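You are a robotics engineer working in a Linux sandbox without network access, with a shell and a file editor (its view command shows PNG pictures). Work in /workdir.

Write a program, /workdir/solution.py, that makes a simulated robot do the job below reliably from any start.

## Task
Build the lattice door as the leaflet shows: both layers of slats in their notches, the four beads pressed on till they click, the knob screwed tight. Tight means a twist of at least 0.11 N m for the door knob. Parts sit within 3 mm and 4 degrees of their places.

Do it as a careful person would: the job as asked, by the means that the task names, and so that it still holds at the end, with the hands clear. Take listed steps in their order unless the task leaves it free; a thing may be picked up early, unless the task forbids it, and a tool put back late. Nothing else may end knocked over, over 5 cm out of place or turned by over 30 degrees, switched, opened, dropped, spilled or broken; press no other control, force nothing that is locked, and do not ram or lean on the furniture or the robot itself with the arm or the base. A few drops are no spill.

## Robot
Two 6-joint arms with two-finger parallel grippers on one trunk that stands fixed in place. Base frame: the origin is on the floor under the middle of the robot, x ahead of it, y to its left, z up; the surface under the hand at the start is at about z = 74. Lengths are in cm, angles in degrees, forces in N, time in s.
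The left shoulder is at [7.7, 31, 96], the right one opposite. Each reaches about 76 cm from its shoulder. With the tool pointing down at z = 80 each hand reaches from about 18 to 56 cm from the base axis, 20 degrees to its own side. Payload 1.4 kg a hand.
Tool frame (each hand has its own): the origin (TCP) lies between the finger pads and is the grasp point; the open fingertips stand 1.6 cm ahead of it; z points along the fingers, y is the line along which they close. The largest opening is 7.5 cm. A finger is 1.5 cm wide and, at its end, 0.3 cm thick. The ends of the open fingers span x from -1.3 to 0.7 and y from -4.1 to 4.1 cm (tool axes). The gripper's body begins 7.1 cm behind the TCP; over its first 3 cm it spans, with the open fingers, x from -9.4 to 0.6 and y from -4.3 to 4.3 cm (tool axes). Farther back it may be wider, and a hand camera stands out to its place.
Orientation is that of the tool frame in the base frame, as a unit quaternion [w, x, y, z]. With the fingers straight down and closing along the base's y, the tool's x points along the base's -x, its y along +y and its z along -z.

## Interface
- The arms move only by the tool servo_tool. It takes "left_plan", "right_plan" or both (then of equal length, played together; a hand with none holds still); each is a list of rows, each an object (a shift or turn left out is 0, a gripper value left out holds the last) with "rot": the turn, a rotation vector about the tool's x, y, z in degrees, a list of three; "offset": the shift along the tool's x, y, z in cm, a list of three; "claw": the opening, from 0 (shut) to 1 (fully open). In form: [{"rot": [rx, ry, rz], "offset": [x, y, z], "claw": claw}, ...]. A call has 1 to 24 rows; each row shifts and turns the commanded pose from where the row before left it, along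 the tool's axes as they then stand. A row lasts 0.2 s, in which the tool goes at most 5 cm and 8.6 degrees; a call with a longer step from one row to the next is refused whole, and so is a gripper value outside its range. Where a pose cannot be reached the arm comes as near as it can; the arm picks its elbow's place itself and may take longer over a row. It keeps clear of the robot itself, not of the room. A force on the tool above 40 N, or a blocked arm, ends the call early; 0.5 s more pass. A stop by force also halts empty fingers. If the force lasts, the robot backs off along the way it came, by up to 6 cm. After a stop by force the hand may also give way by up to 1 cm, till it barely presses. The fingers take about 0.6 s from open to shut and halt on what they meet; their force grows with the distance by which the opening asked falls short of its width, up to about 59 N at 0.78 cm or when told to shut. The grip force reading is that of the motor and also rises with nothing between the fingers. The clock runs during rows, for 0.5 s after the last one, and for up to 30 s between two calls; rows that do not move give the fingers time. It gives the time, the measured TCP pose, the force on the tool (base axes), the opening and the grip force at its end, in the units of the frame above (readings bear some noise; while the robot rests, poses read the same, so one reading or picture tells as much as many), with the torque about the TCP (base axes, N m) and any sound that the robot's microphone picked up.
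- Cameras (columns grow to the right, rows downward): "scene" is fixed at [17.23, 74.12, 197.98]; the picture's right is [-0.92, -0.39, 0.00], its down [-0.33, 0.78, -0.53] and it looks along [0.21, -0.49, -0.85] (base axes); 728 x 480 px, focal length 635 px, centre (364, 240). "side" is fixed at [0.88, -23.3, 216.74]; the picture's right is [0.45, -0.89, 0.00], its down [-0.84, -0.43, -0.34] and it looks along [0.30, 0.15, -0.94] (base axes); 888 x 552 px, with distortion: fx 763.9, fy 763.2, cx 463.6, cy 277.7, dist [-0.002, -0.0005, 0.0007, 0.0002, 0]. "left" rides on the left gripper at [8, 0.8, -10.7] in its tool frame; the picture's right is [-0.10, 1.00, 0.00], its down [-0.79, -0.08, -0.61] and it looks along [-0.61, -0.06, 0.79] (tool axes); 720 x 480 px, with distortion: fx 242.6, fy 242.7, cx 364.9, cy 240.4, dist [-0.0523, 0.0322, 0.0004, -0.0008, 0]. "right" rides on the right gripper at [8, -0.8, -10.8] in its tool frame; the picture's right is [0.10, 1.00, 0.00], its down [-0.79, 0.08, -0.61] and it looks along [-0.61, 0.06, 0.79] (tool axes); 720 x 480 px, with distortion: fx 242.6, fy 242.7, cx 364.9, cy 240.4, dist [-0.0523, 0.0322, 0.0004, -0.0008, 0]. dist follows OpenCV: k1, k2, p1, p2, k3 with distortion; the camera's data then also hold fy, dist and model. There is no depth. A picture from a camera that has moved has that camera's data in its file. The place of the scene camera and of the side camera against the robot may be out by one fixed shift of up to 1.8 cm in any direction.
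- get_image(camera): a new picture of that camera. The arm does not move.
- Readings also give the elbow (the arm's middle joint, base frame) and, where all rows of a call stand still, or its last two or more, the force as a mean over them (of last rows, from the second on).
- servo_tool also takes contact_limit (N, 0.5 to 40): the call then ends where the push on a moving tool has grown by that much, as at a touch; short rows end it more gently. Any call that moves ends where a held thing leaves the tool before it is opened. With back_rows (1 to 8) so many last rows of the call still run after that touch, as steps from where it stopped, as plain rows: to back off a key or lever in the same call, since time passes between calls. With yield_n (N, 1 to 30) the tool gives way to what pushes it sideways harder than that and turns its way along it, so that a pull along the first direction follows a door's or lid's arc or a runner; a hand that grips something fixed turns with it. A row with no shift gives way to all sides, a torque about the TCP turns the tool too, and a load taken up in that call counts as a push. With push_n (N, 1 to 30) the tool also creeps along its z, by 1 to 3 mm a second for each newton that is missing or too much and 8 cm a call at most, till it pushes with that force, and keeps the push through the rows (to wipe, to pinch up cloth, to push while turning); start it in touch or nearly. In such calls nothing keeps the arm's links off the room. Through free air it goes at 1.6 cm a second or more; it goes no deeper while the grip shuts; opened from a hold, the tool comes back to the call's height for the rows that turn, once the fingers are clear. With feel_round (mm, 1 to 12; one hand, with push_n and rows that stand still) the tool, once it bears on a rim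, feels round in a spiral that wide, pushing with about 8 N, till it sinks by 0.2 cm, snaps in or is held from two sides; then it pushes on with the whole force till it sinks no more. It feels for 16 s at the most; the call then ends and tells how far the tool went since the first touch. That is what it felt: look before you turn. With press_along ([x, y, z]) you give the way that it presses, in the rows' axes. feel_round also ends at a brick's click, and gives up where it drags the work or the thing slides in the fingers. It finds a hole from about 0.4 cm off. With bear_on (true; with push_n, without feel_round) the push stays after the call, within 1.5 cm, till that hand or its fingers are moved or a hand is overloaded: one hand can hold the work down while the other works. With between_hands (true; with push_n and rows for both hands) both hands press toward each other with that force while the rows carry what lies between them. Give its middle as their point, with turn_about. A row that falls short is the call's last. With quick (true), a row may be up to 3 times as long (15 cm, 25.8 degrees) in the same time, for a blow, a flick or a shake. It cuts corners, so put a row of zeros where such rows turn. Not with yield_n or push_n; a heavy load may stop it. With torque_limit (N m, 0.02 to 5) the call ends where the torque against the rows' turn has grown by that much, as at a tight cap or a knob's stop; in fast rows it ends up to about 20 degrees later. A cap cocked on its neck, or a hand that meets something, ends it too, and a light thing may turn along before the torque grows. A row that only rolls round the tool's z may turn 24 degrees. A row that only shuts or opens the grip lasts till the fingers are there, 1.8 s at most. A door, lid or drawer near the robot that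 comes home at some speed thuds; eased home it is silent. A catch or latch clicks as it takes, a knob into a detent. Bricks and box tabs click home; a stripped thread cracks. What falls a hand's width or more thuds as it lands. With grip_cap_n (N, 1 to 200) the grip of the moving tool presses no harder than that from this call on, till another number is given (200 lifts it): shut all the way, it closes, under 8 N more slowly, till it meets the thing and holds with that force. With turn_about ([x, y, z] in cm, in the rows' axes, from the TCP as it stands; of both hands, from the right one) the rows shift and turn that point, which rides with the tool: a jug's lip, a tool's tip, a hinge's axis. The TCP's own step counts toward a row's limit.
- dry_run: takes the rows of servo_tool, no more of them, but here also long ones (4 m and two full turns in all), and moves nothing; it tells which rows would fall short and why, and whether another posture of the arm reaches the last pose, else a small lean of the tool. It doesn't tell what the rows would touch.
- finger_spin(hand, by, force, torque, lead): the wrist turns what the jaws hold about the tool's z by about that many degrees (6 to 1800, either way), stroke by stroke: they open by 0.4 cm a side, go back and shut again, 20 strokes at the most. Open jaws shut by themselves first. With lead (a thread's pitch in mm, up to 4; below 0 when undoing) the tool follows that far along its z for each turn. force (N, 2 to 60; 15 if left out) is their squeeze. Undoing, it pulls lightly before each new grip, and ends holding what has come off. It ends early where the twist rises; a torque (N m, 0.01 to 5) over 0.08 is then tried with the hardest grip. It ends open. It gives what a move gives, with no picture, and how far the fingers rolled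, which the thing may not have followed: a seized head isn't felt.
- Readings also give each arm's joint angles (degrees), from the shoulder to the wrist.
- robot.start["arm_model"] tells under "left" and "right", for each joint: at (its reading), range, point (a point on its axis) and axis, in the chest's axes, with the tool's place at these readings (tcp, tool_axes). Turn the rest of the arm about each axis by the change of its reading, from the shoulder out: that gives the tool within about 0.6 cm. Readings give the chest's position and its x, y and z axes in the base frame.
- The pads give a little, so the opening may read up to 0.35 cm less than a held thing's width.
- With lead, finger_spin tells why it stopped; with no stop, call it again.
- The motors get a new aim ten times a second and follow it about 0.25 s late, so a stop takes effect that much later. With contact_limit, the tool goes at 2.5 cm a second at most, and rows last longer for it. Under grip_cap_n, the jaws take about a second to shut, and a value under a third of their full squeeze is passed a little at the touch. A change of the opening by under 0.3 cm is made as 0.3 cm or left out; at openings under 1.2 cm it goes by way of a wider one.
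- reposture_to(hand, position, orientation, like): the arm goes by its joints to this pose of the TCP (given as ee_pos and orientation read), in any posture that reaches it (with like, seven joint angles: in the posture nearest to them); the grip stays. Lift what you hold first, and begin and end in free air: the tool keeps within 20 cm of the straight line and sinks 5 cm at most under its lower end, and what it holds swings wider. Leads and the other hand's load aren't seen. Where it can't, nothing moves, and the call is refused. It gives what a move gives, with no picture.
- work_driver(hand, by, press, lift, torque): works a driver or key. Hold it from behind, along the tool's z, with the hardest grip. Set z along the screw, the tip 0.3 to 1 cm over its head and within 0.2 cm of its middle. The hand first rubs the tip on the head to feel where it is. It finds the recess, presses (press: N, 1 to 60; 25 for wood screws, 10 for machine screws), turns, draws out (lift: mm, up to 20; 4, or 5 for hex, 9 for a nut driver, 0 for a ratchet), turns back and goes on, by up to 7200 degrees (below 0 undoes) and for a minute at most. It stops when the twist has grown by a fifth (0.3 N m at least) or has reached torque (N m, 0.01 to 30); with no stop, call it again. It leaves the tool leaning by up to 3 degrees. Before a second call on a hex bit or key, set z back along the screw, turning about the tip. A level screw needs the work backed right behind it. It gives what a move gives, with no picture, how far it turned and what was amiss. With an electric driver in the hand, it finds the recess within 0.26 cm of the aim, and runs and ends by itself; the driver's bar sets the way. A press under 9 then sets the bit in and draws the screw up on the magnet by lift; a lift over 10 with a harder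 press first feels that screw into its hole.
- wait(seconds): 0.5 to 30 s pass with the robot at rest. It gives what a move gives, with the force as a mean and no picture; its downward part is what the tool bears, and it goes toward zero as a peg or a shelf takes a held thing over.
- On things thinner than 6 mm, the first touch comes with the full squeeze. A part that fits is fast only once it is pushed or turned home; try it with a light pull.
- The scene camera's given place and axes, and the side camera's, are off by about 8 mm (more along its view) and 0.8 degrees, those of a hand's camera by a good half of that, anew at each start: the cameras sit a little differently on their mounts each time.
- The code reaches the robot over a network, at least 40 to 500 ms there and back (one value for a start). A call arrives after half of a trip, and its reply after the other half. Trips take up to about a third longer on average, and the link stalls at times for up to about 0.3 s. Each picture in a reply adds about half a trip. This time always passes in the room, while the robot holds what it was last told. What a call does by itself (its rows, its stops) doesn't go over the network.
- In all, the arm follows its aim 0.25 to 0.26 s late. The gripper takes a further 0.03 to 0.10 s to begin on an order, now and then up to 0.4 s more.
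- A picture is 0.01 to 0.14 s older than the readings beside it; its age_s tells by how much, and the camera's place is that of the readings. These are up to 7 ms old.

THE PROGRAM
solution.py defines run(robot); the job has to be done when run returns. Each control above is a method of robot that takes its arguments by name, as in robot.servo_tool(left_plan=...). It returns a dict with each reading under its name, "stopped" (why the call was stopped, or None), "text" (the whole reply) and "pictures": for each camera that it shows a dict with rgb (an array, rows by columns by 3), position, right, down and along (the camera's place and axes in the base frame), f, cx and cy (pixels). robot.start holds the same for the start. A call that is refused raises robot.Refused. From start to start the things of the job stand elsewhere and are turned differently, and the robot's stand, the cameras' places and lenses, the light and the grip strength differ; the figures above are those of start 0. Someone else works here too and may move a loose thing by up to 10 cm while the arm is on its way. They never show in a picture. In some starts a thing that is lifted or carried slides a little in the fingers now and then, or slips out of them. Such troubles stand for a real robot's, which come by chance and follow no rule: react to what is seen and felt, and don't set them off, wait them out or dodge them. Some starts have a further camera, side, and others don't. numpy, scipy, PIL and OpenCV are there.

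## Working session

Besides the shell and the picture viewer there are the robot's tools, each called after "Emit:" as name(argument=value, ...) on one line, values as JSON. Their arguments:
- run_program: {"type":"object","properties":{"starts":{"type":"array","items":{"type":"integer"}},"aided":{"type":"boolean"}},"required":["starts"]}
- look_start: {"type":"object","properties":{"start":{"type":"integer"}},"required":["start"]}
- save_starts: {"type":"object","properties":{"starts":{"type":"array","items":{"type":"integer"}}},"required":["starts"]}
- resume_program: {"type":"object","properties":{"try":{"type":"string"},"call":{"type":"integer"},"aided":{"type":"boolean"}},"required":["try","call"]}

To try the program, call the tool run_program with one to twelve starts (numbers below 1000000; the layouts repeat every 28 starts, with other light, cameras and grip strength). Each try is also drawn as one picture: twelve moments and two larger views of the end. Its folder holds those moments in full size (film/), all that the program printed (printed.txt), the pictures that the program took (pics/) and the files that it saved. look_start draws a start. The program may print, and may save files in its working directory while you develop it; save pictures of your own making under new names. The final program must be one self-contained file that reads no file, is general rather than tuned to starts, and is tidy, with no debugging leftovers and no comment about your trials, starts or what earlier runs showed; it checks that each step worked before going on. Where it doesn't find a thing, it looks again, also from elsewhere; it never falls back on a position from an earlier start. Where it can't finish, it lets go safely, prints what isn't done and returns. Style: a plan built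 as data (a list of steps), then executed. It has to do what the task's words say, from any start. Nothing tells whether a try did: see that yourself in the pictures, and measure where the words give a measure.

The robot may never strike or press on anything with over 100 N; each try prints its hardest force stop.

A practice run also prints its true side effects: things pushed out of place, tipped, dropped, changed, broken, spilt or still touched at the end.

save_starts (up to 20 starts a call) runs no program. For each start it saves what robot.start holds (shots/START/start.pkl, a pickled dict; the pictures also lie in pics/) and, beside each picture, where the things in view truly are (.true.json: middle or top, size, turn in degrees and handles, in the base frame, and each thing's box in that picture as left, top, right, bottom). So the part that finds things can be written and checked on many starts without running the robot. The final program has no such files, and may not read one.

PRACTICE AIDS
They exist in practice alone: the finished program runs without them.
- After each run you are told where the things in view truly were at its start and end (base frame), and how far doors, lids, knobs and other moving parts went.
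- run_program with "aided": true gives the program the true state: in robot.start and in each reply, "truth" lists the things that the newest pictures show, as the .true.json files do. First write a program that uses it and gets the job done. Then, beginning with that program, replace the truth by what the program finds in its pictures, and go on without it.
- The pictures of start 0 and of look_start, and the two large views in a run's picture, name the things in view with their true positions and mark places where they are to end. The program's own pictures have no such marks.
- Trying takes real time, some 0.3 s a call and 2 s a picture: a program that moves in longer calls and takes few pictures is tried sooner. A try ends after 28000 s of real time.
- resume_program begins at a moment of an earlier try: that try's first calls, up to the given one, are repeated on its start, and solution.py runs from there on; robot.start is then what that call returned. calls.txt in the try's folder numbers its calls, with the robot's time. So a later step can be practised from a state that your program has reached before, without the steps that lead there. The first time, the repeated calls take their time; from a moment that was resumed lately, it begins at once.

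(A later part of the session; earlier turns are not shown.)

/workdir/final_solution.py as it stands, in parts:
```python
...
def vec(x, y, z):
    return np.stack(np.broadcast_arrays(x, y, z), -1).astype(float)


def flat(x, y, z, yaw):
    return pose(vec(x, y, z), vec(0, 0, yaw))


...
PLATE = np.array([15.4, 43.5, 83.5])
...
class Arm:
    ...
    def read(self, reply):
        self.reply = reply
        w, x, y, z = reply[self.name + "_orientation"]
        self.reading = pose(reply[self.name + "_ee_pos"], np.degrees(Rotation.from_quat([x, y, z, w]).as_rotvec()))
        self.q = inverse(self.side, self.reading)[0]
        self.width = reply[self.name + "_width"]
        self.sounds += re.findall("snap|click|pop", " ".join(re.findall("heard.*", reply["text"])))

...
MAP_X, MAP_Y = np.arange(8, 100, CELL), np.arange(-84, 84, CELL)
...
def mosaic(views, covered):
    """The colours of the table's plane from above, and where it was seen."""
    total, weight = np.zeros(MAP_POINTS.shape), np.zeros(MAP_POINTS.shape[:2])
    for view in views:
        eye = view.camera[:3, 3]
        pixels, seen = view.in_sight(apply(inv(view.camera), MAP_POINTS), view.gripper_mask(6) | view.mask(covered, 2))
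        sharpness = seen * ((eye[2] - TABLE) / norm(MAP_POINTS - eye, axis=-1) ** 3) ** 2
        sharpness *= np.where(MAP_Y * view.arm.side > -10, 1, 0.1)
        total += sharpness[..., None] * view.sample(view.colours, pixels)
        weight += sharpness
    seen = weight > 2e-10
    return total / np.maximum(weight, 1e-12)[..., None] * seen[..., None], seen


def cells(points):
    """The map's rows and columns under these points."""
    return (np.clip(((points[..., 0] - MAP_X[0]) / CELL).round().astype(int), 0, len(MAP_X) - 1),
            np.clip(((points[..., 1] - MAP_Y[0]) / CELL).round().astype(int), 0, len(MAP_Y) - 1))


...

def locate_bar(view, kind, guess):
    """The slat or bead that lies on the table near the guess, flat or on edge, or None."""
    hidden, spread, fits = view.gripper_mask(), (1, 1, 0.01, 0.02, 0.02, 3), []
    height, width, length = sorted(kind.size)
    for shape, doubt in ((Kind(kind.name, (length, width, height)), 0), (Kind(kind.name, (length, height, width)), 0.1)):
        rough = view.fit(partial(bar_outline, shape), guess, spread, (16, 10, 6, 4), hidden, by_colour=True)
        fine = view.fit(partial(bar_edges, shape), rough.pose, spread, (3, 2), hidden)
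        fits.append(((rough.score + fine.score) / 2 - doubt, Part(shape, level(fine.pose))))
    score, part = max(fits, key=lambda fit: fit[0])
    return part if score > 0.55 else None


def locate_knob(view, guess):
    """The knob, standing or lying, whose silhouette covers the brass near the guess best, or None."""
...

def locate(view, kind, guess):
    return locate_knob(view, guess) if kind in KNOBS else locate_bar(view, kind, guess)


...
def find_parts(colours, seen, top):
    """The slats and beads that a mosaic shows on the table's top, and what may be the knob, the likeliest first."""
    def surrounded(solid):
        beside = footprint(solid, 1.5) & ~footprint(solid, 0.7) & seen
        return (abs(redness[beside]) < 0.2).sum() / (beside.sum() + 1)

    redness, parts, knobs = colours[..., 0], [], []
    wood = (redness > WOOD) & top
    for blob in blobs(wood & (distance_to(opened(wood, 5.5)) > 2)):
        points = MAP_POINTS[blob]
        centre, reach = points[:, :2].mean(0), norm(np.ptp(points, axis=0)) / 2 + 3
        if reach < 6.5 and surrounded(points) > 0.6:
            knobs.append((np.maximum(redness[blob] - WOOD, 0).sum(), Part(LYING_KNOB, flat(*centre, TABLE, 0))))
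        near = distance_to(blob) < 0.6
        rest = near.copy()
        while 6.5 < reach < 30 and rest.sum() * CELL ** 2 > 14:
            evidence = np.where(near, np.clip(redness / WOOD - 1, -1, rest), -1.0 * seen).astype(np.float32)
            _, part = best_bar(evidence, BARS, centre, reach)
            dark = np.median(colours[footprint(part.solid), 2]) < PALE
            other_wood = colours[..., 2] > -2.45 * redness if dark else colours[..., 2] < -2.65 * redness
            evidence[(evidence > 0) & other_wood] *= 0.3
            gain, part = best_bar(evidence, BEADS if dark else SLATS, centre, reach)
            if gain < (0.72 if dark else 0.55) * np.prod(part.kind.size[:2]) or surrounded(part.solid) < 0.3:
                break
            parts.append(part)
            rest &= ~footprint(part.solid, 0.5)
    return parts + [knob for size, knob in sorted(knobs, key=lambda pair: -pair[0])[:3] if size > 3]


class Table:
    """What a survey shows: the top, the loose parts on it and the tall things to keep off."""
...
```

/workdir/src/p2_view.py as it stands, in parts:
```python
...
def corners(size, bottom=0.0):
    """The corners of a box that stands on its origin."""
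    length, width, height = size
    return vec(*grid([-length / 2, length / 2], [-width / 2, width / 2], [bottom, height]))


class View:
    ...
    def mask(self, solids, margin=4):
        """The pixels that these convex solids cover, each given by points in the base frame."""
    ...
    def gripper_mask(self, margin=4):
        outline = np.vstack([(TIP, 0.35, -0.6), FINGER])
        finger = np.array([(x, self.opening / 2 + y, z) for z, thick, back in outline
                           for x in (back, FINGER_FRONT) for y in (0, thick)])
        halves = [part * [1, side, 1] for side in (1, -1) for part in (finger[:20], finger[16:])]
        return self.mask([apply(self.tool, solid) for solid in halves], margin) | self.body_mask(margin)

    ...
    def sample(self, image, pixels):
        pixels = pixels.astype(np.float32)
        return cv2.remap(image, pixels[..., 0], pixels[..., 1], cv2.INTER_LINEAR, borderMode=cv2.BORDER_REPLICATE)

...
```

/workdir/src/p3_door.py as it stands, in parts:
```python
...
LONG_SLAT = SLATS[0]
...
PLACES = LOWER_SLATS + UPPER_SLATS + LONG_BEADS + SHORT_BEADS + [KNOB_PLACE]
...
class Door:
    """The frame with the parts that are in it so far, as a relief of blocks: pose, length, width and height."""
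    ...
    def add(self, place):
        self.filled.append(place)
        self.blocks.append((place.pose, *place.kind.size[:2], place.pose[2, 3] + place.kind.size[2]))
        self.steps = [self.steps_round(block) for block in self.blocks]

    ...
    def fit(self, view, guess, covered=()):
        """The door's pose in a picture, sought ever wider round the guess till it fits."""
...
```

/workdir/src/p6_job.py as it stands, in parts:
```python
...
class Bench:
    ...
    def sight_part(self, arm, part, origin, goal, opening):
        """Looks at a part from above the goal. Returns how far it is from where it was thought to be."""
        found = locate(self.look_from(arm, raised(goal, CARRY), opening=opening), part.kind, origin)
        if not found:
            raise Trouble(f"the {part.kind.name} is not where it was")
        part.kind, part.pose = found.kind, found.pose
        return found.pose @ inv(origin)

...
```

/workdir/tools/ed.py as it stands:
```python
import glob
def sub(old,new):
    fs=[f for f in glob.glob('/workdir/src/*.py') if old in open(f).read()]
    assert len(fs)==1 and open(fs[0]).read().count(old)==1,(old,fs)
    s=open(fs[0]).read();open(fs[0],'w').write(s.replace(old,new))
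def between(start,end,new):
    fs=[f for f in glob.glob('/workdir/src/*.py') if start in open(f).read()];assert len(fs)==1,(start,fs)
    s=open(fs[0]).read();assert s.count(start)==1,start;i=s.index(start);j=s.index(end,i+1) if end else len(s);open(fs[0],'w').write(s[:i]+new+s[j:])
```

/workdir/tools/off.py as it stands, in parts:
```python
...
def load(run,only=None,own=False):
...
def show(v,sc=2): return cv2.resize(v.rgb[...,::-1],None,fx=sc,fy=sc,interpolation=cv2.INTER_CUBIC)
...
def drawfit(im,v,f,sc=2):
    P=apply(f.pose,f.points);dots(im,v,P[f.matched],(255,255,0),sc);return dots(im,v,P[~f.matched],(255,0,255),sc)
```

```bash
cd /workdir && grep -n -E "Trouble:|=====|CHECK|SHOVE|fallen|RETRIEVE|RAKE|door search|STOPPED|SECOND|bar fit|knob fit|^knobs|TRUTH" runs/050_start318/log.txt | cut -c1-200 | head -170
```

```text
31:door search 0.92 984 [37.55 -2.92 73.93] 98.12
42:knobs [(5.2, array([37.09, 48.25])), (6.5, array([67.06, 19.12]))]
43:knob fit lying knob [ 1.59 -0.13 71.29] contrast 0.42 [-3, -5, 49, 49, 33, 25, 32]
44:knob fit lying knob [  1.58   0.5  261.75] contrast 0.33 [354, 350, 361, 314, 355, 392, 393]
45:knob fit lying knob [ 1.98 -4.35 76.91] contrast 0.30 [456, -535, 335, 532, 275, 381, 474]
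46:knob fit lying knob [  3.52   3.63 270.85] contrast 0.42 [2, 64, 50, -129, 59, 125, 131]
47:knob fit lying knob [ 0.62 -0.83 22.92] contrast 0.24 [66, 68, 57, 52, 51, 50, 54]
48:knob fit lying knob [ -0.37  -0.29 294.29] contrast 1.47 [377, 876, 755, 761, 756, 879, 877]
50:===== upper long slat [0. 0.] long slat [ 41.76 -17.91]
51:RAKE right Kind(name='long slat', size=(28.6, 1.8, 0.9)) 46.07 [ 25.07 -20.62  75.68] [ 0.12  0.06 -0.99] [6.52 1.03 0.  ]
54:bar fit [0.52, 0.43] [-0.15  0.05  0.    0.    0.   -0.35]
67:<run_path>.Trouble: the long slat is not where it was
99:door search 0.91 982 [37.58 -2.94 73.92] 98.14
109:knobs [(5.0, array([37.18, 48.2 ])), (1.7, array([70.48, 14.32]))]
110:knob fit lying knob [ -0.4   -0.3  -66.06] contrast 1.46 [361, 874, 764, 763, 760, 873, 873]
112:===== upper long slat [0. 0.] long slat [ 41.74 -17.94]
113:RAKE right Kind(name='long slat', size=(28.6, 1.8, 0.9)) 46.08 [ 25.04 -20.65  75.68] [ 0.12  0.06 -0.99] [6.52 1.03 0.  ]
116:bar fit [0.55, 0.41] [-0.1   0.04  0.    0.    0.   -0.47]
129:<run_path>.Trouble: the long slat is not where it was
161:door search 0.81 903 [37.61 -3.04 73.92] 98.26
172:knobs [(6.4, array([37.08, 48.26])), (1.3, array([70.64, 14.29]))]
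173:knob fit lying knob [ -0.36  -0.3  294.48] contrast 1.50 [457, 994, 890, 893, 890, 996, 995]
175:===== upper long slat [0. 0.] long slat [ 41.79 -17.97]
176:RAKE right Kind(name='long slat', size=(28.6, 1.8, 0.9)) 46.94 [ 25.1  -20.68  75.68] [ 0.13  0.06 -0.99] [6.52 1.03 0.  ]
179:bar fit [0.52, 0.43] [-0.18  0.15  0.    0.    0.   -0.29]
192:<run_path>.Trouble: the long slat is not where it was
224:door search 0.81 895 [37.57 -3.01 73.91] 98.14
235:knobs [(10.3, array([20.57, 10.96])), (5.7, array([ 20.83, -11.78])), (5.4, array([37.06, 48.19])), (6.3, array([67.05, 19.11]))]
236:knob fit lying knob [ 1.63 -0.08 74.65] contrast 0.44 [33, 90, 101, 100, 95, 87, 60]
237:knob fit lying knob [  1.46   0.52 258.7 ] contrast 0.33 [361, 335, 372, 356, 366, 399, 360]
238:knob fit lying knob [  1.93   3.81 -11.48] contrast 0.23 [-401, -371, -390, -307, 284, -368, -384]
239:knob fit lying knob [ 3.35  3.65 68.69] contrast 0.48 [139, 55, 131, 141, 50, -95, 133]
240:knob fit lying knob [  0.64  -4.21 395.47] contrast 0.20 [51, 62, 51, 49, 53, 54, 62]
242:===== upper long slat [0. 0.] long slat [ 41.81 -17.95]
243:RAKE right Kind(name='long slat', size=(28.6, 1.8, 0.9)) 46.85 [ 25.11 -20.66  75.68] [ 0.13  0.06 -0.99] [6.52 1.03 0.  ]
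246:bar fit [0.54, 0.43] [-0.2   0.15  0.    0.    0.   -0.27]
259:<run_path>.Trouble: the long slat is not where it was
291:door search 0.90 981 [37.57 -3.02 73.91] 98.04
302:knobs [(3.4, array([37.24, 48.26]))]
303:knob fit lying knob [ -0.45  -0.33 295.31] contrast 1.36 [189, 646, 527, 527, 527, 646, 645]
305:===== upper long slat [0. 0.] long slat [ 41.6  -18.01]
306:RAKE right Kind(name='long slat', size=(28.6, 1.8, 0.9)) 51.56 [ 57.28 -15.63  75.46] [ 0.51  0.14 -0.85] [-6.52 -1.03  0.  ]
309:bar fit [0.6, 0.5] [ 0.06  0.12  0.    0.    0.   -0.34]
341:door search 0.91 981 [37.59 -3.05 73.9 ] 97.98
352:knobs [(15.1, array([20.26, 10.93])), (5.8, array([37.03, 48.28])), (1.5, array([70.53, 14.24]))]
353:knob fit lying knob [ -0.3   -0.35 -65.88] contrast 1.49 [394, 950, 845, 842, 842, 948, 946]
355:===== upper long slat [0. 0.] long slat [ 37.1  -19.26]
356:RAKE right Kind(name='long slat', size=(28.6, 1.8, 0.9)) 38.42 [ 24.01 -18.29  75.7 ] [-0.06 -0.04 -1.  ] [  7.71 -16.45   0.  ]
359:bar fit [0.6, 0.48] [-0.25  0.04  0.    0.    0.    0.75]
392:door search 0.91 982 [37.6  -3.01 73.94] 98.01
403:knobs [(5.4, array([37.06, 48.29])), (1.6, array([70.34, 14.27]))]
404:knob fit lying knob [ -0.36  -0.33 295.7 ] contrast 1.47 [350, 879, 770, 775, 775, 879, 879]
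406:===== upper long slat [0. 0.] long slat [ 41.88 -28.58] 4.88 right [ 6.61  0.    1.72 -0.   10.   -0.  ]
409:bar fit [0.92, 0.41] [0.   0.07 0.   0.   0.   0.19]
425:<run_path>.Trouble: the fingers do not come down beside the long slat
457:door search 0.91 982 [37.6  -2.99 73.92] 98.09
467:knobs [(4.7, array([37.17, 48.21])), (1.2, array([70.62, 14.11]))]
468:knob fit lying knob [ -0.45  -0.3  294.98] contrast 1.43 [296, 790, 673, 679, 679, 789, 790]
470:===== upper long slat [0. 0.] long slat [ 41.82 -28.63] 7.92 right [-6.19  0.    1.72 -0.   10.   -0.  ] SPOT long slat [ 27. -55.] 90.00
473:bar fit [0.93, 0.48] [ 0.01 -0.    0.    0.    0.   -1.47]
487:===== upper long slat [0. 0.] long slat [ 27. -55.] 1.15 right [ 7.41  0.    1.72 -0.   10.   -0.  ]
490:bar fit [0.97, 0.47] [-0.04 -0.22  0.    0.    0.    0.33]
527:CHECK [(100, 0.47), (100, 0.39)] [0.02 0.06 0.04 0.19]
539:<run_path>.Trouble: the upper long slat does not lie in its notches
576:door search 0.92 980 [37.61 -3.07 73.9 ] 98.29
587:knobs [(6.1, array([37.03, 48.26])), (1.3, array([70.57, 14.19]))]
588:knob fit lying knob [ -0.34  -0.37 293.55] contrast 1.49 [417, 949, 854, 852, 857, 950, 949]
590:===== upper long slat [0. 0.] long slat [ 56.98 -35.04] 1.07 right [ 7.41  0.    1.72 -0.   10.   -0.  ]
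593:bar fit [1.0, 0.44] [-0.03 -0.16  0.    0.    0.    0.27]
631:CHECK [(100, 0.5), (100, 0.36)] [0.   0.07 0.05 0.2 ]
643:<run_path>.Trouble: the upper long slat does not lie in its notches
680:door search 0.89 981 [37.69 -3.14 73.9 ] 98.40
691:knobs [(4.1, array([37.14, 48.29])), (1.1, array([70.18, 14.33]))]
692:knob fit lying knob [ -0.4   -0.31 294.72] contrast 1.40 [245, 704, 596, 595, 596, 704, 704]
694:===== upper long slat [0. 0.] long slat [ 42.23 -24.82] 0.97 right [ 7.3   0.    1.72 -0.    5.   -0.  ]
697:bar fit [0.92, 0.17] [0.12 0.04 0.   0.   0.   0.39]
733:CHECK [(100, 0.91), (100, 0.97)] [0.02 0.06 0.01 0.04]
734:CHECKPOINT 7 call 434 t 1188.60
736:===== upper medium slat [-2.83 -2.83] medium slat [ 40.68 -33.88] 0.67 right [ 3.41  0.    1.72 -0.   10.   -0.  ]
740:bar fit [0.95, 0.38] [ 0.02 -0.05  0.    0.    0.   -0.3 ]
776:CHECK [(100, 0.83), (100, 0.98)] [0.01 0.   0.09 0.06]
777:CHECKPOINT 8 call 461 t 1235.60
779:===== upper medium slat [2.83 2.83] medium slat [53.79 48.94] 1.06 left [ 3.41  0.    1.72 -0.   10.   -0.  ]
783:bar fit [0.83, 0.44] [-0.14 -0.1   0.    0.    0.    0.64]
819:CHECK [(100, 0.85), (100, 0.97)] [0.05 0.01 0.08 0.01]
820:CHECKPOINT 9 call 488 t 1282.30
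822:===== upper short slat [-5.66 -5.66] short slat [ 72.15 -28.49]
823:RAKE right Kind(name='short slat', size=(12.6, 1.8, 0.9)) 43.20 [ 74.82 -32.88  75.25] [ 0.69 -0.03 -0.72] [-11.27   2.28   0.  ]
827:bar fit [0.93, 0.45] [-0.18 -0.29  0.    0.    0.    0.29]
860:door search 0.85 907 [37.67 -3.24 73.88] 98.43
868:knobs [(5.2, array([37.12, 48.16])), (1.6, array([70.41, 14.36]))]
869:knob fit lying knob [ -0.35  -0.22 -66.16] contrast 1.46 [367, 878, 753, 755, 755, 877, 876]
871:===== upper short slat [-5.66 -5.66] short slat [ 62.73 -27.2 ]
872:RAKE right Kind(name='short slat', size=(12.6, 1.8, 0.9)) 31.96 [ 64.4  -22.05  75.46] [ 0.53  0.07 -0.85] [-10.3   -5.12   0.  ]
875:bar fit [0.9, 0.29] [-0.16 -0.12  0.    0.    0.   -0.8 ]
908:door search 0.87 911 [37.79 -3.14 73.89] 98.73
916:knobs [(13.9, array([20.44, 11.09])), (6.1, array([37.06, 48.22]))]
917:knob fit lying knob [ -0.38  -0.23 294.87] contrast 1.51 [441, 956, 844, 844, 849, 957, 956]
919:===== upper short slat [-5.66 -5.66] short slat [ 55.65 -30.66] 1.21 right [-0.59  0.    1.72 -0.   10.   -0.  ]
922:bar fit [0.98, 0.39] [-0.09 -0.19  0.    0.    0.   -1.01]
958:CHECK [(100, 0.91), (100, 1.0)] [0.03 0.1  0.05 0.01]
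959:CHECKPOINT 10 call 583 t 1450.40
961:===== upper short slat [5.66 5.66] short slat [26.57 29.99] 1.50 left [-0.7   0.    1.72 -0.    5.   -0.  ]
965:bar fit [0.9, 0.36] [-0.08  0.01  0.    0.    0.   -0.54]
1001:CHECK [(100, 0.99), (100, 1.0)] [0.03 0.01 0.01 0.03]
1002:CHECKPOINT 11 call 610 t 1499.70
1004:===== long bead [ 0. 10.] long bead [46.76 32.09] 1.40 left [ 4.31  0.    1.72 -0.   10.   -0.  ]
1007:bar fit [0.96, 0.37] [ 0.02 -0.13  0.    0.    0.    0.25]
1066:CHECKPOINT 12 call 651 t 1573.90
1068:===== long bead [ -0. -10.] long bead [ 42.82 -43.93] 1.29 right [ 4.31  0.    1.72 -0.   10.   -0.  ]
1072:bar fit [0.99, 0.36] [ 0.01 -0.15  0.    0.    0.   -1.51]
1116:CHECKPOINT 13 call 683 t 1632.70
1118:===== short bead [-10.   0.] short bead [ 44.5  -55.43] 0.88 right [ 1.86  0.    1.72 -0.   10.   -0.  ]
1121:bar fit [0.99, 0.35] [-0.05  0.01  0.    0.    0.   -0.66]
1141:<run_path>.Trouble: the short bead has slid in the fingers
1178:door search 0.85 997 [37.73 -3.16 73.89] 98.57
1182:knobs [(2.4, array([37.26, 48.27])), (14.2, array([64.84,  7.1 ])), (3.8, array([67.07, 19.16]))]
1183:knob fit lying knob [ -0.59  -2.05 139.81] contrast 0.59 [435, 526, 566, 560, 506, 510, 480]
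1184:knob fit lying knob [ -0.28  -3.06 323.09] contrast 0.54 [-249, -233, -252, -218, -220, 183, -235]
1185:knob fit lying knob [ -0.72  -3.71 328.37] contrast 0.19 [170, 158, 129, 150, 173, 180, 134]
1186:knob fit knob [-0.73 -1.74  0.  ] contrast 0.27 [195, 183, 182, 161, 167, 164, 182]
1187:knob fit knob [ 0.16 -0.45  0.  ] contrast 0.50 [522, 488, 444, 463, 466, 439, 488]
1188:knob fit lying knob [ 1.12  0.13 33.56] contrast 0.29 [-6, -7, 3, -46, -8, -8, -5]
1189:knob fit lying knob [ -0.92  -0.58 253.59] contrast 0.55 [511, 629, 627, 583, 644, 653, 543]
1190:knob fit lying knob [  0.26  -0.32 126.71] contrast 0.19 [-291, -321, -243, -205, -309, -237, -261]
1191:knob fit knob [ 3.29  2.99 -0.  ] contrast 0.46 [152, 52, 150, 149, 42, 151, 150]
1192:knob fit lying knob [ 0.56 -1.   21.65] contrast 0.25 [61, 69, 63, 61, 60, 61, 54]
1194:===== short bead [-10.   0.] short bead [ 42.49 -40.05] 0.78 right [ 1.86  0.    1.72 -0.   10.   -0.  ]
1197:bar fit [0.97, 0.36] [-0.15  0.21  0.    0.    0.   -1.4 ]
1237:CHECKPOINT 14 call 754 t 1743.20
1239:===== short bead [10. -0.] short bead [48.93 38.61] 1.07 left [ 1.75  0.    1.72 -0.    5.   -0.  ]
1243:bar fit [0.95, 0.36] [ 0.14 -0.01  0.    0.    0.    0.63]
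1284:CHECKPOINT 15 call 785 t 1794.30
1285:CHECKPOINT 16 call 785 t 1794.30
1299:<run_path>.Trouble: no knob is to be seen
1330:door search 0.86 1029 [37.64 -3.2  73.87] 98.37
1331:knobs [(3.8, array([37.15, 48.3 ])), (4.7, array([67.11, 19.22]))]
1332:knob fit lying knob [ 1.74 -0.21 67.7 ] contrast 0.47 [164, 132, 175, 175, 170, 170, 136]
1333:knob fit lying knob [-0.89 -0.04 78.25] contrast 0.52 [491, 608, 610, 554, 605, 609, 526]
1334:knob fit lying knob [  2.34   3.43 151.7 ] contrast 0.18 [-415, 56, -426, -292, 229, -390, -228]
1335:knob fit lying knob [  3.74   3.95 155.9 ] contrast 0.42 [0, 68, 136, 132, 63, 138, 138]
1336:knob fit lying knob [  4.99  -2.38 263.17] contrast 0.47 [61, 71, 61, 56, 56, 186, 58]
1337:knob fit lying knob [ -0.32  -0.36 294.56] contrast 1.41 [252, 731, 623, 626, 621, 731, 733]
1339:===== knob [-12.8   0. ] lying knob [36.83 47.94] 15.34 left [ 1.24 -0.    1.59 -0.   42.   -0.  ] SPOT knob [24.5 12.5] -135.00
1343:knob fit lying knob [-0.24 -0.38  0.41] contrast 1.43 [3872, 5199, 5197, 4497, 4501, 4503, 5196]
1347:STOPPED 821 stopped in row 6 (left hand): the held thing left the tool; the commanded pose is now the measured one
1360:<run_path>.Trouble: stopped in row 6 (left hand): the held thing left the tool; the commanded pose is now the measured one
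1392:door search 0.87 1031 [37.68 -3.2  73.93] 98.50
1394:knobs [(10.6, array([20.33, 11.21])), (8.5, array([34.2 , 49.39])), (3.5, array([67.12, 19.14]))]
1395:knob fit lying knob [ -0.49  -0.31 199.94] contrast 1.57 [1073, 1084, 1089, 1170, 1174, 1174, 1093]
1397:===== knob [-12.8   0. ] lying knob [33.71 49.08] 5.66 left [ 0.88 -0.    1.8  -0.   -2.   -0.  ] SPOT lying knob [39.5 22.5] 90.00
1401:knob fit lying knob [ 0.13 -0.15  0.5 ] contrast 1.62 [3003, 3615, 3617, 3248, 3248, 3252, 3617]
1413:===== knob [-12.8   0. ] lying knob [39.5 22.5] 15.34 left [ 1.24 -0.    1.59 -0.   42.   -0.  ] SPOT knob [24.5 12.5] -135.00
1416:knob fit lying knob [-0.11 -0.11 -1.26] contrast 1.26 [844, 2445, 2439, 1690, 1685, 377, 2442]
1429:===== knob [-12.8   0. ] knob [24.5 12.5] 2.11 right [ 0.25 -0.    3.15 -0.    0.   -0.  ]
1433:knob fit knob [-0.21 -0.23  0.  ] contrast 1.64 [3059, 2342, 2338, 2467, 2467, 2477, 2339]
1635:CHECKPOINT 17 call 1050 t 2232.60
```

```bash
cd /workdir && sed -n '224,234p;1178,1182p' runs/050_start318/log.txt | cut -c1-160; sed -n '490,527p' runs/050_start318/log.txt | cut -c1-170 | grep -v "^right t.*lag" ; sed -n '697,733p' runs/050_start318/log.txt | cut -c1-170 | grep -v "^right t.*lag"
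```

```text
door search 0.81 895 [37.57 -3.01 73.91] 98.14
found short slat [26.59 30.01] 112.50 gain 0.83 red 0.52 free 1.00
found long slat [ 41.81 -17.95] 9.00 gain 0.85 red 0.60 free 1.00
found medium slat [ 38.19 -27.57] 178.50 gain 0.93 red 0.58 free 1.00
found long bead [ 42.79 -43.91] 0.00 gain 1.00 red 0.93 free 1.00
found long bead [46.76 32.03] 1.50 gain 0.98 red 0.85 free 1.00
found short bead [ 44.4  -55.43] 160.50 gain 1.00 red 0.92 free 1.00
found short bead [48.96 38.6 ] 3.00 gain 0.97 red 0.87 free 1.00
found medium slat [53.88 49.12] 7.50 gain 0.84 red 0.54 free 1.00
found short slat [ 72.16 -28.43] 96.00 gain 0.91 red 0.55 free 1.00
found short slat [86.35 53.91] 7.50 gain 0.73 red 0.62 free 0.32
door search 0.85 997 [37.73 -3.16 73.89] 98.57
found short bead [ 42.49 -40.05] 114.00 gain 1.03 red 0.92 free 1.00
found short bead [48.93 38.61] 3.00 gain 0.99 red 0.87 free 1.00
found short slat [86.36 53.93] 9.00 gain 0.74 red 0.64 free 0.30
knobs [(2.4, array([37.26, 48.27])), (14.2, array([64.84,  7.1 ])), (3.8, array([67.07, 19.16]))]
bar fit [0.97, 0.47] [-0.04 -0.22  0.    0.    0.    0.33]
view 107 right
load fit 0.98 [-0.04 -0.03 -0.22] gain -0.02 [-0.03 -0.2  -0.96]
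view 108 right
load fit 0.88 [-0.01  0.04  0.48] gain -0.26 [-0.09  2.44 13.73]
door fit 0.79 658 [ 0.09  0.03 -0.02 -0.14 -0.16  0.08]
settled [0.06 0.03 0.   0.06 0.06 0.03]
near end [ 0.11  0.03  0.    0.15 -0.11  1.44]
far on rim [ 0.23 -0.06 -0.1   0.24 -0.21  0.57]
far swayed 2 [ 0.03 -0.09  0.1   0.03 -0.18  0.07]
outlook 7.71 1.00 0.57 77.32
view 109 right
door fit 0.72 762 [ 0.04  0.1   0.01 -0.15 -0.27 -0.03]
outlook 9.37 1.00 0.57 179.83
view 110 right
door fit 0.72 765 [-0.34 -0.26 -0.03 -0.2  -0.12 -0.37]
CHECK [(100, 0.47), (100, 0.39)] [0.02 0.06 0.04 0.19]
bar fit [0.92, 0.17] [0.12 0.04 0.   0.   0.   0.39]
view 141 right
load fit 1.00 [ 0.   -0.01 -0.01] gain -0.18 [ 0.14  2.   10.01]
view 142 right
load fit 0.89 [-0.01  0.    0.31] gain -0.04 [-0.12  1.59  9.99]
door fit 0.81 644 [ 0.1  -0.04 -0.05 -0.12 -0.3   0.09]
settled [-0.14  0.02  0.01 -0.13 -0.03  0.09]
near end [0.18 0.06 0.08 0.21 0.03 1.37]
far on rim [ 0.28  0.04 -0.13  0.29  0.05  0.57]
far swayed 2 [ 0.04 -0.02 -0.06  0.04  0.01 -0.02]
outlook 7.70 1.00 0.57 77.63
view 143 right
door fit 0.68 765 [ 0.09  0.09  0.01 -0.24 -0.3   0.01]
outlook 9.36 1.00 0.57 179.77
view 144 right
door fit 0.72 766 [-0.33 -0.27  0.01 -0.19 -0.3  -0.57]
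CHECK [(100, 0.91), (100, 0.97)] [0.02 0.06 0.01 0.04]
```

```bash
cd /workdir && cat > exp/s2.py <<'E'
exec(open('/workdir/tools/off.py').read())
arms,views=load('/workdir/runs/050_start318',only=[109,110,143,144],own=True)
ims=[show(v,1.25)[:380] for v in views]
cv2.imwrite('/workdir/v/a.png',np.vstack([np.hstack(ims[:2]),np.hstack(ims[2:4])]))
E
python3 exp/s2.py
```

```text
(no output)
```

View /workdir/v/a.png

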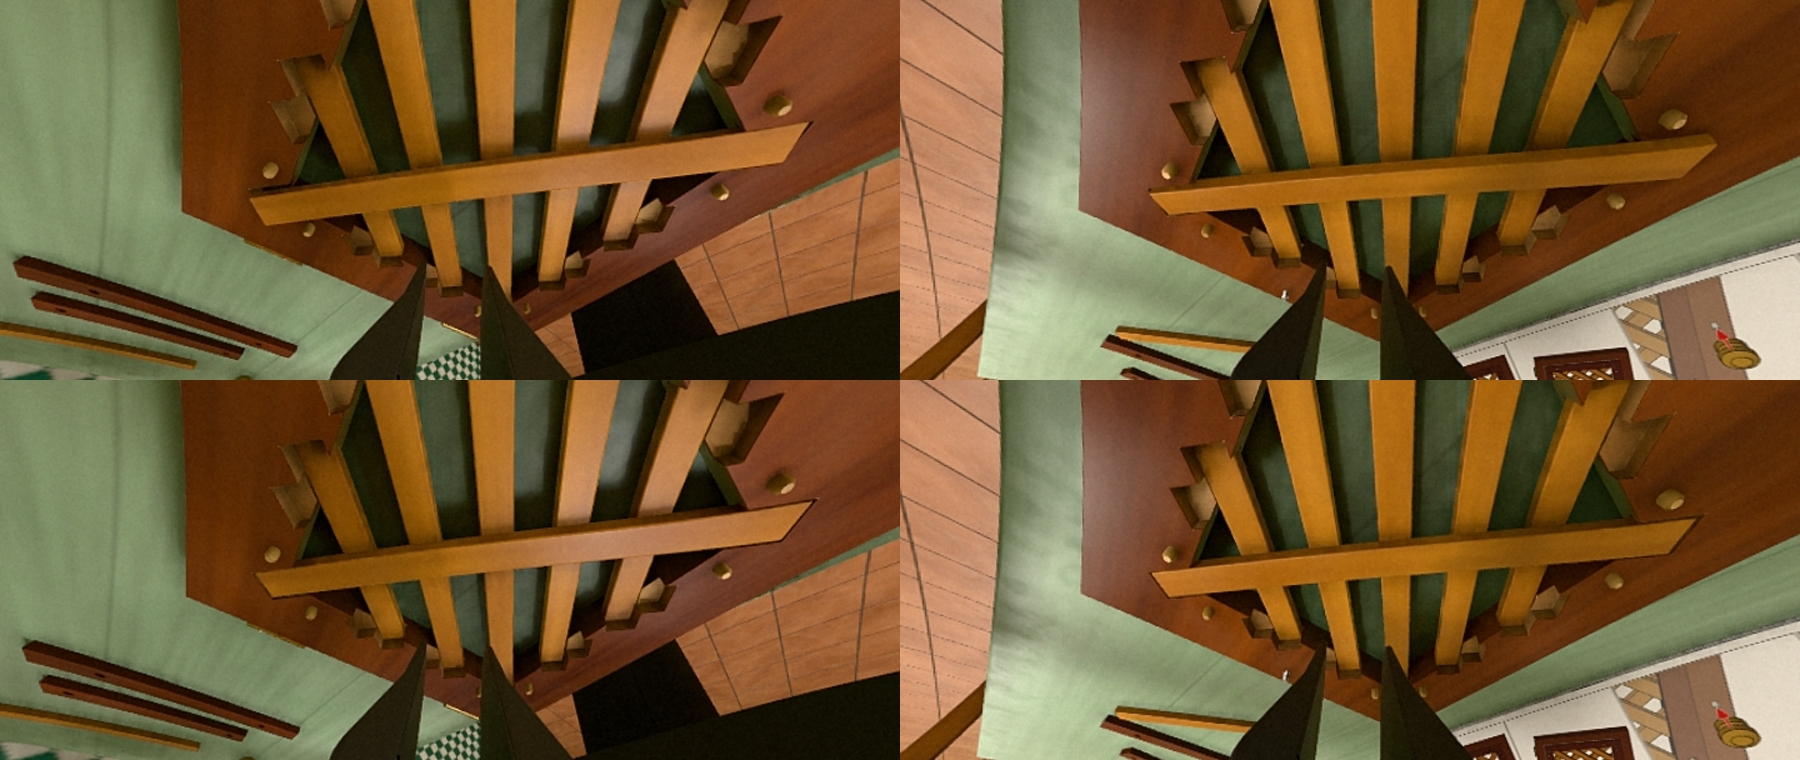

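```bash
cd /workdir && cat > exp/edge2.py <<'E'
exec(open('/workdir/tools/off.py').read())
run='/workdir/runs/050_start318'
L=open(run+'/log.txt').read().split('\n')
arms,views=load(run,only=range(1,200))
d=pickle.load(open(run+'/cp_8.pkl','rb'))
for a,e in zip(arms,d['errors']):a.errors=e
door=Door();door.pose=d['door'];[door.add(p) for p in PLACES[:5]]
def before(line):
    n=[int(l.split()[1]) for l in L[:line] if l.startswith('view ')][-12:]
    return [v for v in views if v.number in n]
def pic(vs):
    t=Table(vs,door);plate=corners((2*PLATE[0],2*PLATE[1],PLATE[2]),bottom=80)
    c,seen=mosaic(vs,[door.solid,plate])
    bare = seen & (abs(c[..., 0]) < 0.13) & (c[..., 1] < 0.45)
    im=np.dstack([np.clip(c[...,1]*100+128,0,255)*seen,t.top*70+bare*50,np.clip(c[...,0]*400,0,255)]).astype(np.uint8)
    im[t.to_tall==0]=im[t.to_tall==0]//2+(0,127,127)
    for p in t.parts: cv2.polylines(im,[cv2.convexHull(np.stack(cells(p.solid)[::-1],-1).astype(np.int32))],True,(255,255,255))
    return cv2.resize(im,None,fx=2,fy=2,interpolation=cv2.INTER_NEAREST)
if __name__=='__main__':
    vs=before(224)
    cv2.imwrite('/workdir/v/edge.png',np.vstack([pic(vs),np.hstack([cv2.resize(show(v,1),(448,299)) for v in vs[:3]]),np.hstack([cv2.resize(show(v,1),(448,299)) for v in vs[3:6]])]))
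E
python3 exp/edge2.py | cut -c1-150
```

```text
found short slat [26.59 30.01] 112.50 gain 0.83 red 0.52 free 1.00
found long slat [ 41.86 -18.04] 9.00 gain 0.73 red 0.60 free 1.00
found medium slat [ 38.19 -27.57] 178.50 gain 0.93 red 0.58 free 1.00
found long bead [ 42.79 -43.91] 0.00 gain 1.00 red 0.93 free 1.00
found long bead [46.76 32.03] 1.50 gain 0.98 red 0.85 free 1.00
found short bead [ 44.4  -55.43] 160.50 gain 1.00 red 0.92 free 1.00
found short bead [48.96 38.6 ] 3.00 gain 0.97 red 0.87 free 1.00
found medium slat [53.88 49.12] 7.50 gain 0.84 red 0.54 free 1.00
found short slat [ 72.16 -28.43] 96.00 gain 0.91 red 0.55 free 1.00
found short slat [86.35 53.91] 7.50 gain 0.73 red 0.62 free 0.32
knobs [(10.3, array([20.57, 10.96])), (5.7, array([ 20.83, -11.78])), (5.4, array([37.06, 48.19])), (6.3, array([67.05, 19.11]))]
knob fit lying knob [ 1.63 -0.08 74.65] contrast 0.44 [33, 90, 101, 100, 95, 87, 60]
knob fit lying knob [  1.46   0.52 258.7 ] contrast 0.33 [361, 335, 372, 356, 366, 399, 360]
knob fit lying knob [  1.93   3.81 -11.48] contrast 0.23 [-401, -371, -390, -307, 284, -368, -384]
knob fit lying knob [ 3.35  3.65 68.69] contrast 0.48 [139, 55, 131, 141, 50, -95, 133]
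knob fit lying knob [  0.64  -4.21 395.47] contrast 0.20 [51, 62, 51, 49, 53, 54, 62]
```

View /workdir/v/edge.png

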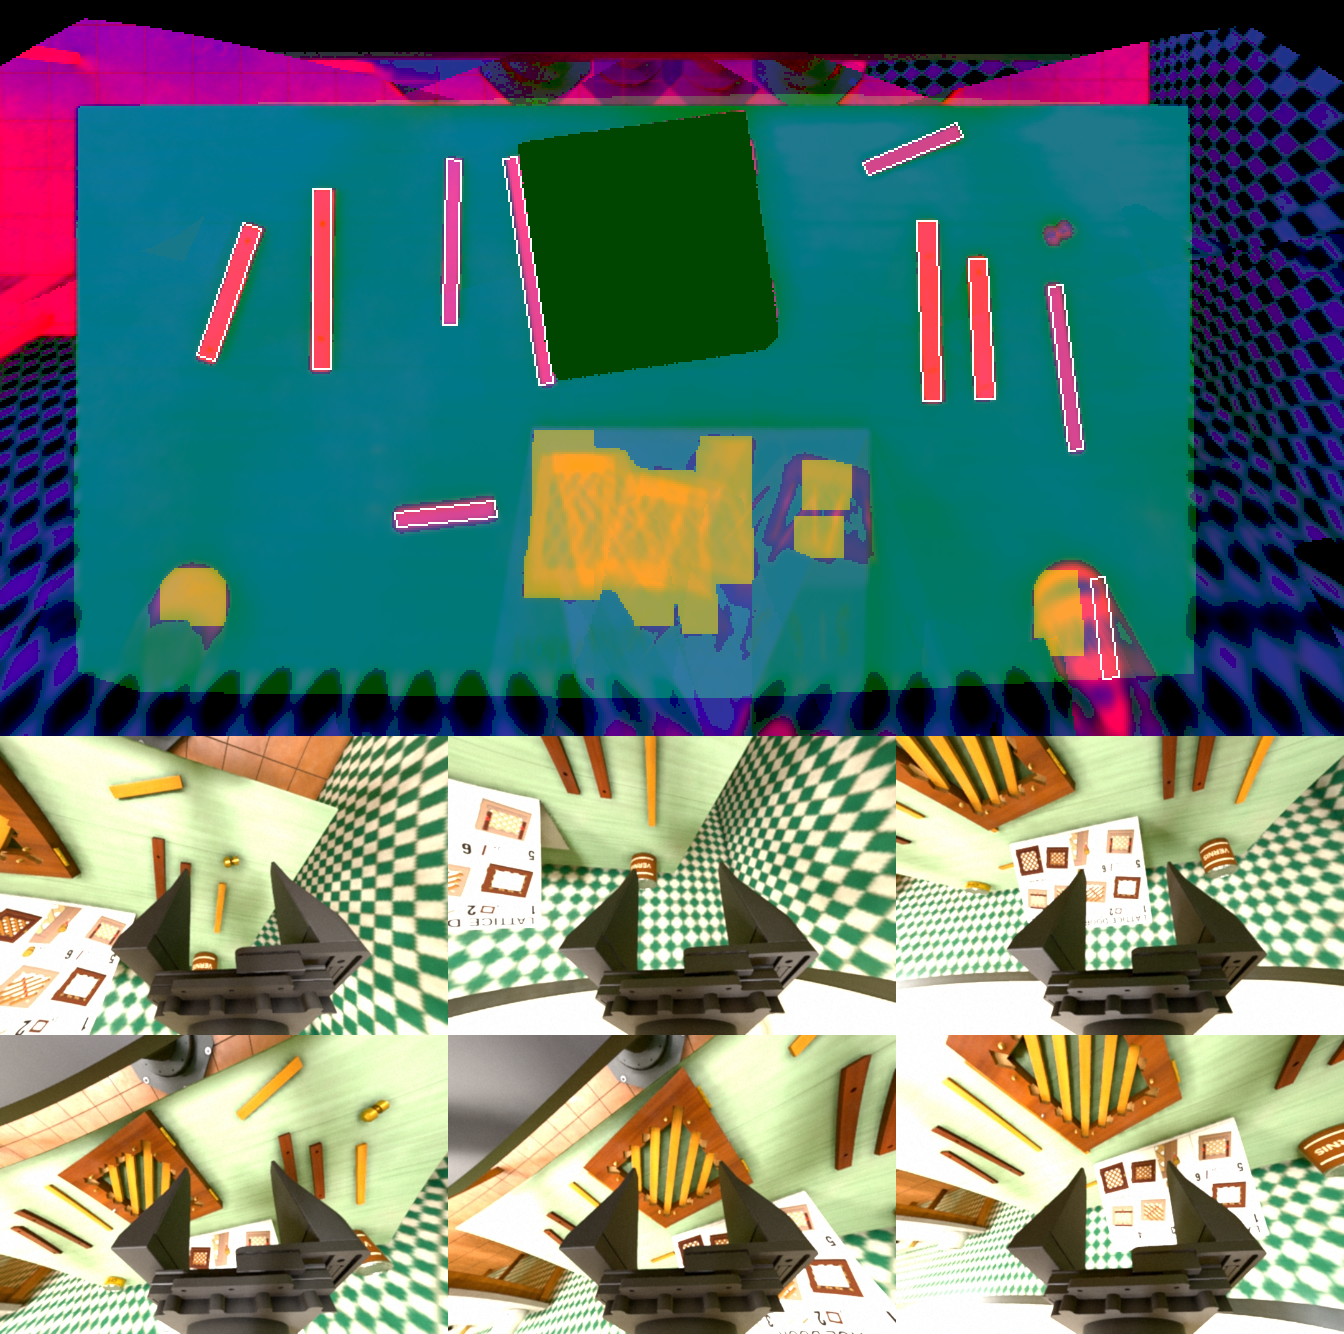

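```bash
cd /workdir && python3 - <<'E'
exec(open('tools/ed.py').read())
sub('''        sharpness *= np.where(MAP_Y * view.arm.side > -10, 1, 0.1)
        total += sharpness[..., None] * view.sample(view.colours, pixels)
''','''        # A burnt-out pixel counts only where no picture shows more, and then as far brighter than the table.
        burnt = view.sample(view.rgb, pixels).min(-1) > 240
        sharpness *= np.where(MAP_Y * view.arm.side > -10, 1, 0.1) * np.where(burnt, 0.02, 1)
        total += sharpness[..., None] * (view.sample(view.colours, pixels) + vec(0, burnt, 0))
''')
sub('''key=lambda pair: -pair[0])[:3] if size > 3]''','''key=lambda pair: -pair[0])[:6] if size > 1.5]''')
sub('''def locate_bar(view, kind, guess):
    """The slat or bead that lies on the table near the guess, flat or on edge, or None."""
    hidden, spread, fits = view.gripper_mask(), (1, 1, 0.01, 0.02, 0.02, 3), []''','''def locate_bar(view, kind, guess, door):
    """The slat or bead that lies on the table near the guess, flat or on edge, or None."""
    hidden, spread, fits = view.gripper_mask() | view.mask([door.solid]), (1, 1, 0.01, 0.02, 0.02, 3), []''')
sub('''def locate(view, kind, guess):
    return locate_knob(view, guess) if kind in KNOBS else locate_bar(view, kind, guess)''','''def locate(view, kind, guess, door):
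    return locate_knob(view, guess) if kind in KNOBS else locate_bar(view, kind, guess, door)''')
sub('''opening=opening), part.kind, origin)''','''opening=opening), part.kind, origin, self.door)''')
E
python3 exp/edge2.py | cut -c1-150
cat > exp/lb.py <<'E'
exec(open('/workdir/exp/edge2.py').read().split("if __name__")[0])
ims=[]
door.pose=flat(37.58,-2.98,74,98.1)
for line,g in((54,(41.76,-17.91,9)),(116,(41.74,-17.94,9)),(309,(41.6,-18.01,9)),(359,(37.1,-19.26,10.5))):
    v=before(line)[-1]
    p=locate_bar(v,LONG_SLAT,flat(*g[:2],74,g[2]),door)
    f=v.fit(partial(bar_edges,LONG_SLAT),p.pose if p else flat(*g[:2],74,g[2]),(1,1,.01,.02,.02,3),(3,2),v.gripper_mask()|v.mask([door.solid]))
    ims.append(drawfit(show(v,1),v,f,1))
cv2.imwrite('/workdir/v/a.png',np.vstack([np.hstack(ims[:2]),np.hstack(ims[2:4])]))
E
python3 exp/lb.py
```

```text
found short slat [26.59 30.01] 112.50 gain 0.83 red 0.52 free 1.00
found long slat [ 41.86 -18.04] 9.00 gain 0.73 red 0.60 free 1.00
found medium slat [ 38.19 -27.57] 178.50 gain 0.93 red 0.58 free 1.00
found long bead [ 42.79 -43.91] 0.00 gain 1.00 red 0.93 free 1.00
found long bead [46.76 32.03] 1.50 gain 0.98 red 0.85 free 1.00
found short bead [ 44.4  -55.43] 160.50 gain 1.00 red 0.92 free 1.00
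found short bead [48.96 38.6 ] 3.00 gain 0.97 red 0.87 free 1.00
found medium slat [53.88 49.12] 7.50 gain 0.84 red 0.54 free 1.00
found short slat [ 72.16 -28.43] 96.00 gain 0.91 red 0.55 free 1.00
found short slat [86.2  53.88] 10.50 gain 0.72 red 0.61 free 0.31
knobs [(10.3, array([20.57, 10.96])), (5.7, array([ 20.83, -11.78])), (5.4, array([37.06, 48.19]))]
knob fit lying knob [ -0.37  -0.34 -67.36] contrast 1.47 [355, 891, 789, 788, 791, 888, 889]
bar fit [0.97, 0.73] [-0.15  0.04  0.    0.    0.   -0.36]
bar fit [0.99, 0.68] [-0.1   0.04  0.    0.    0.   -0.48]
bar fit [0.95, 0.87] [ 0.06  0.12  0.    0.    0.   -0.34]
bar fit [0.97, 0.8] [-0.25  0.04  0.    0.    0.    0.72]
```

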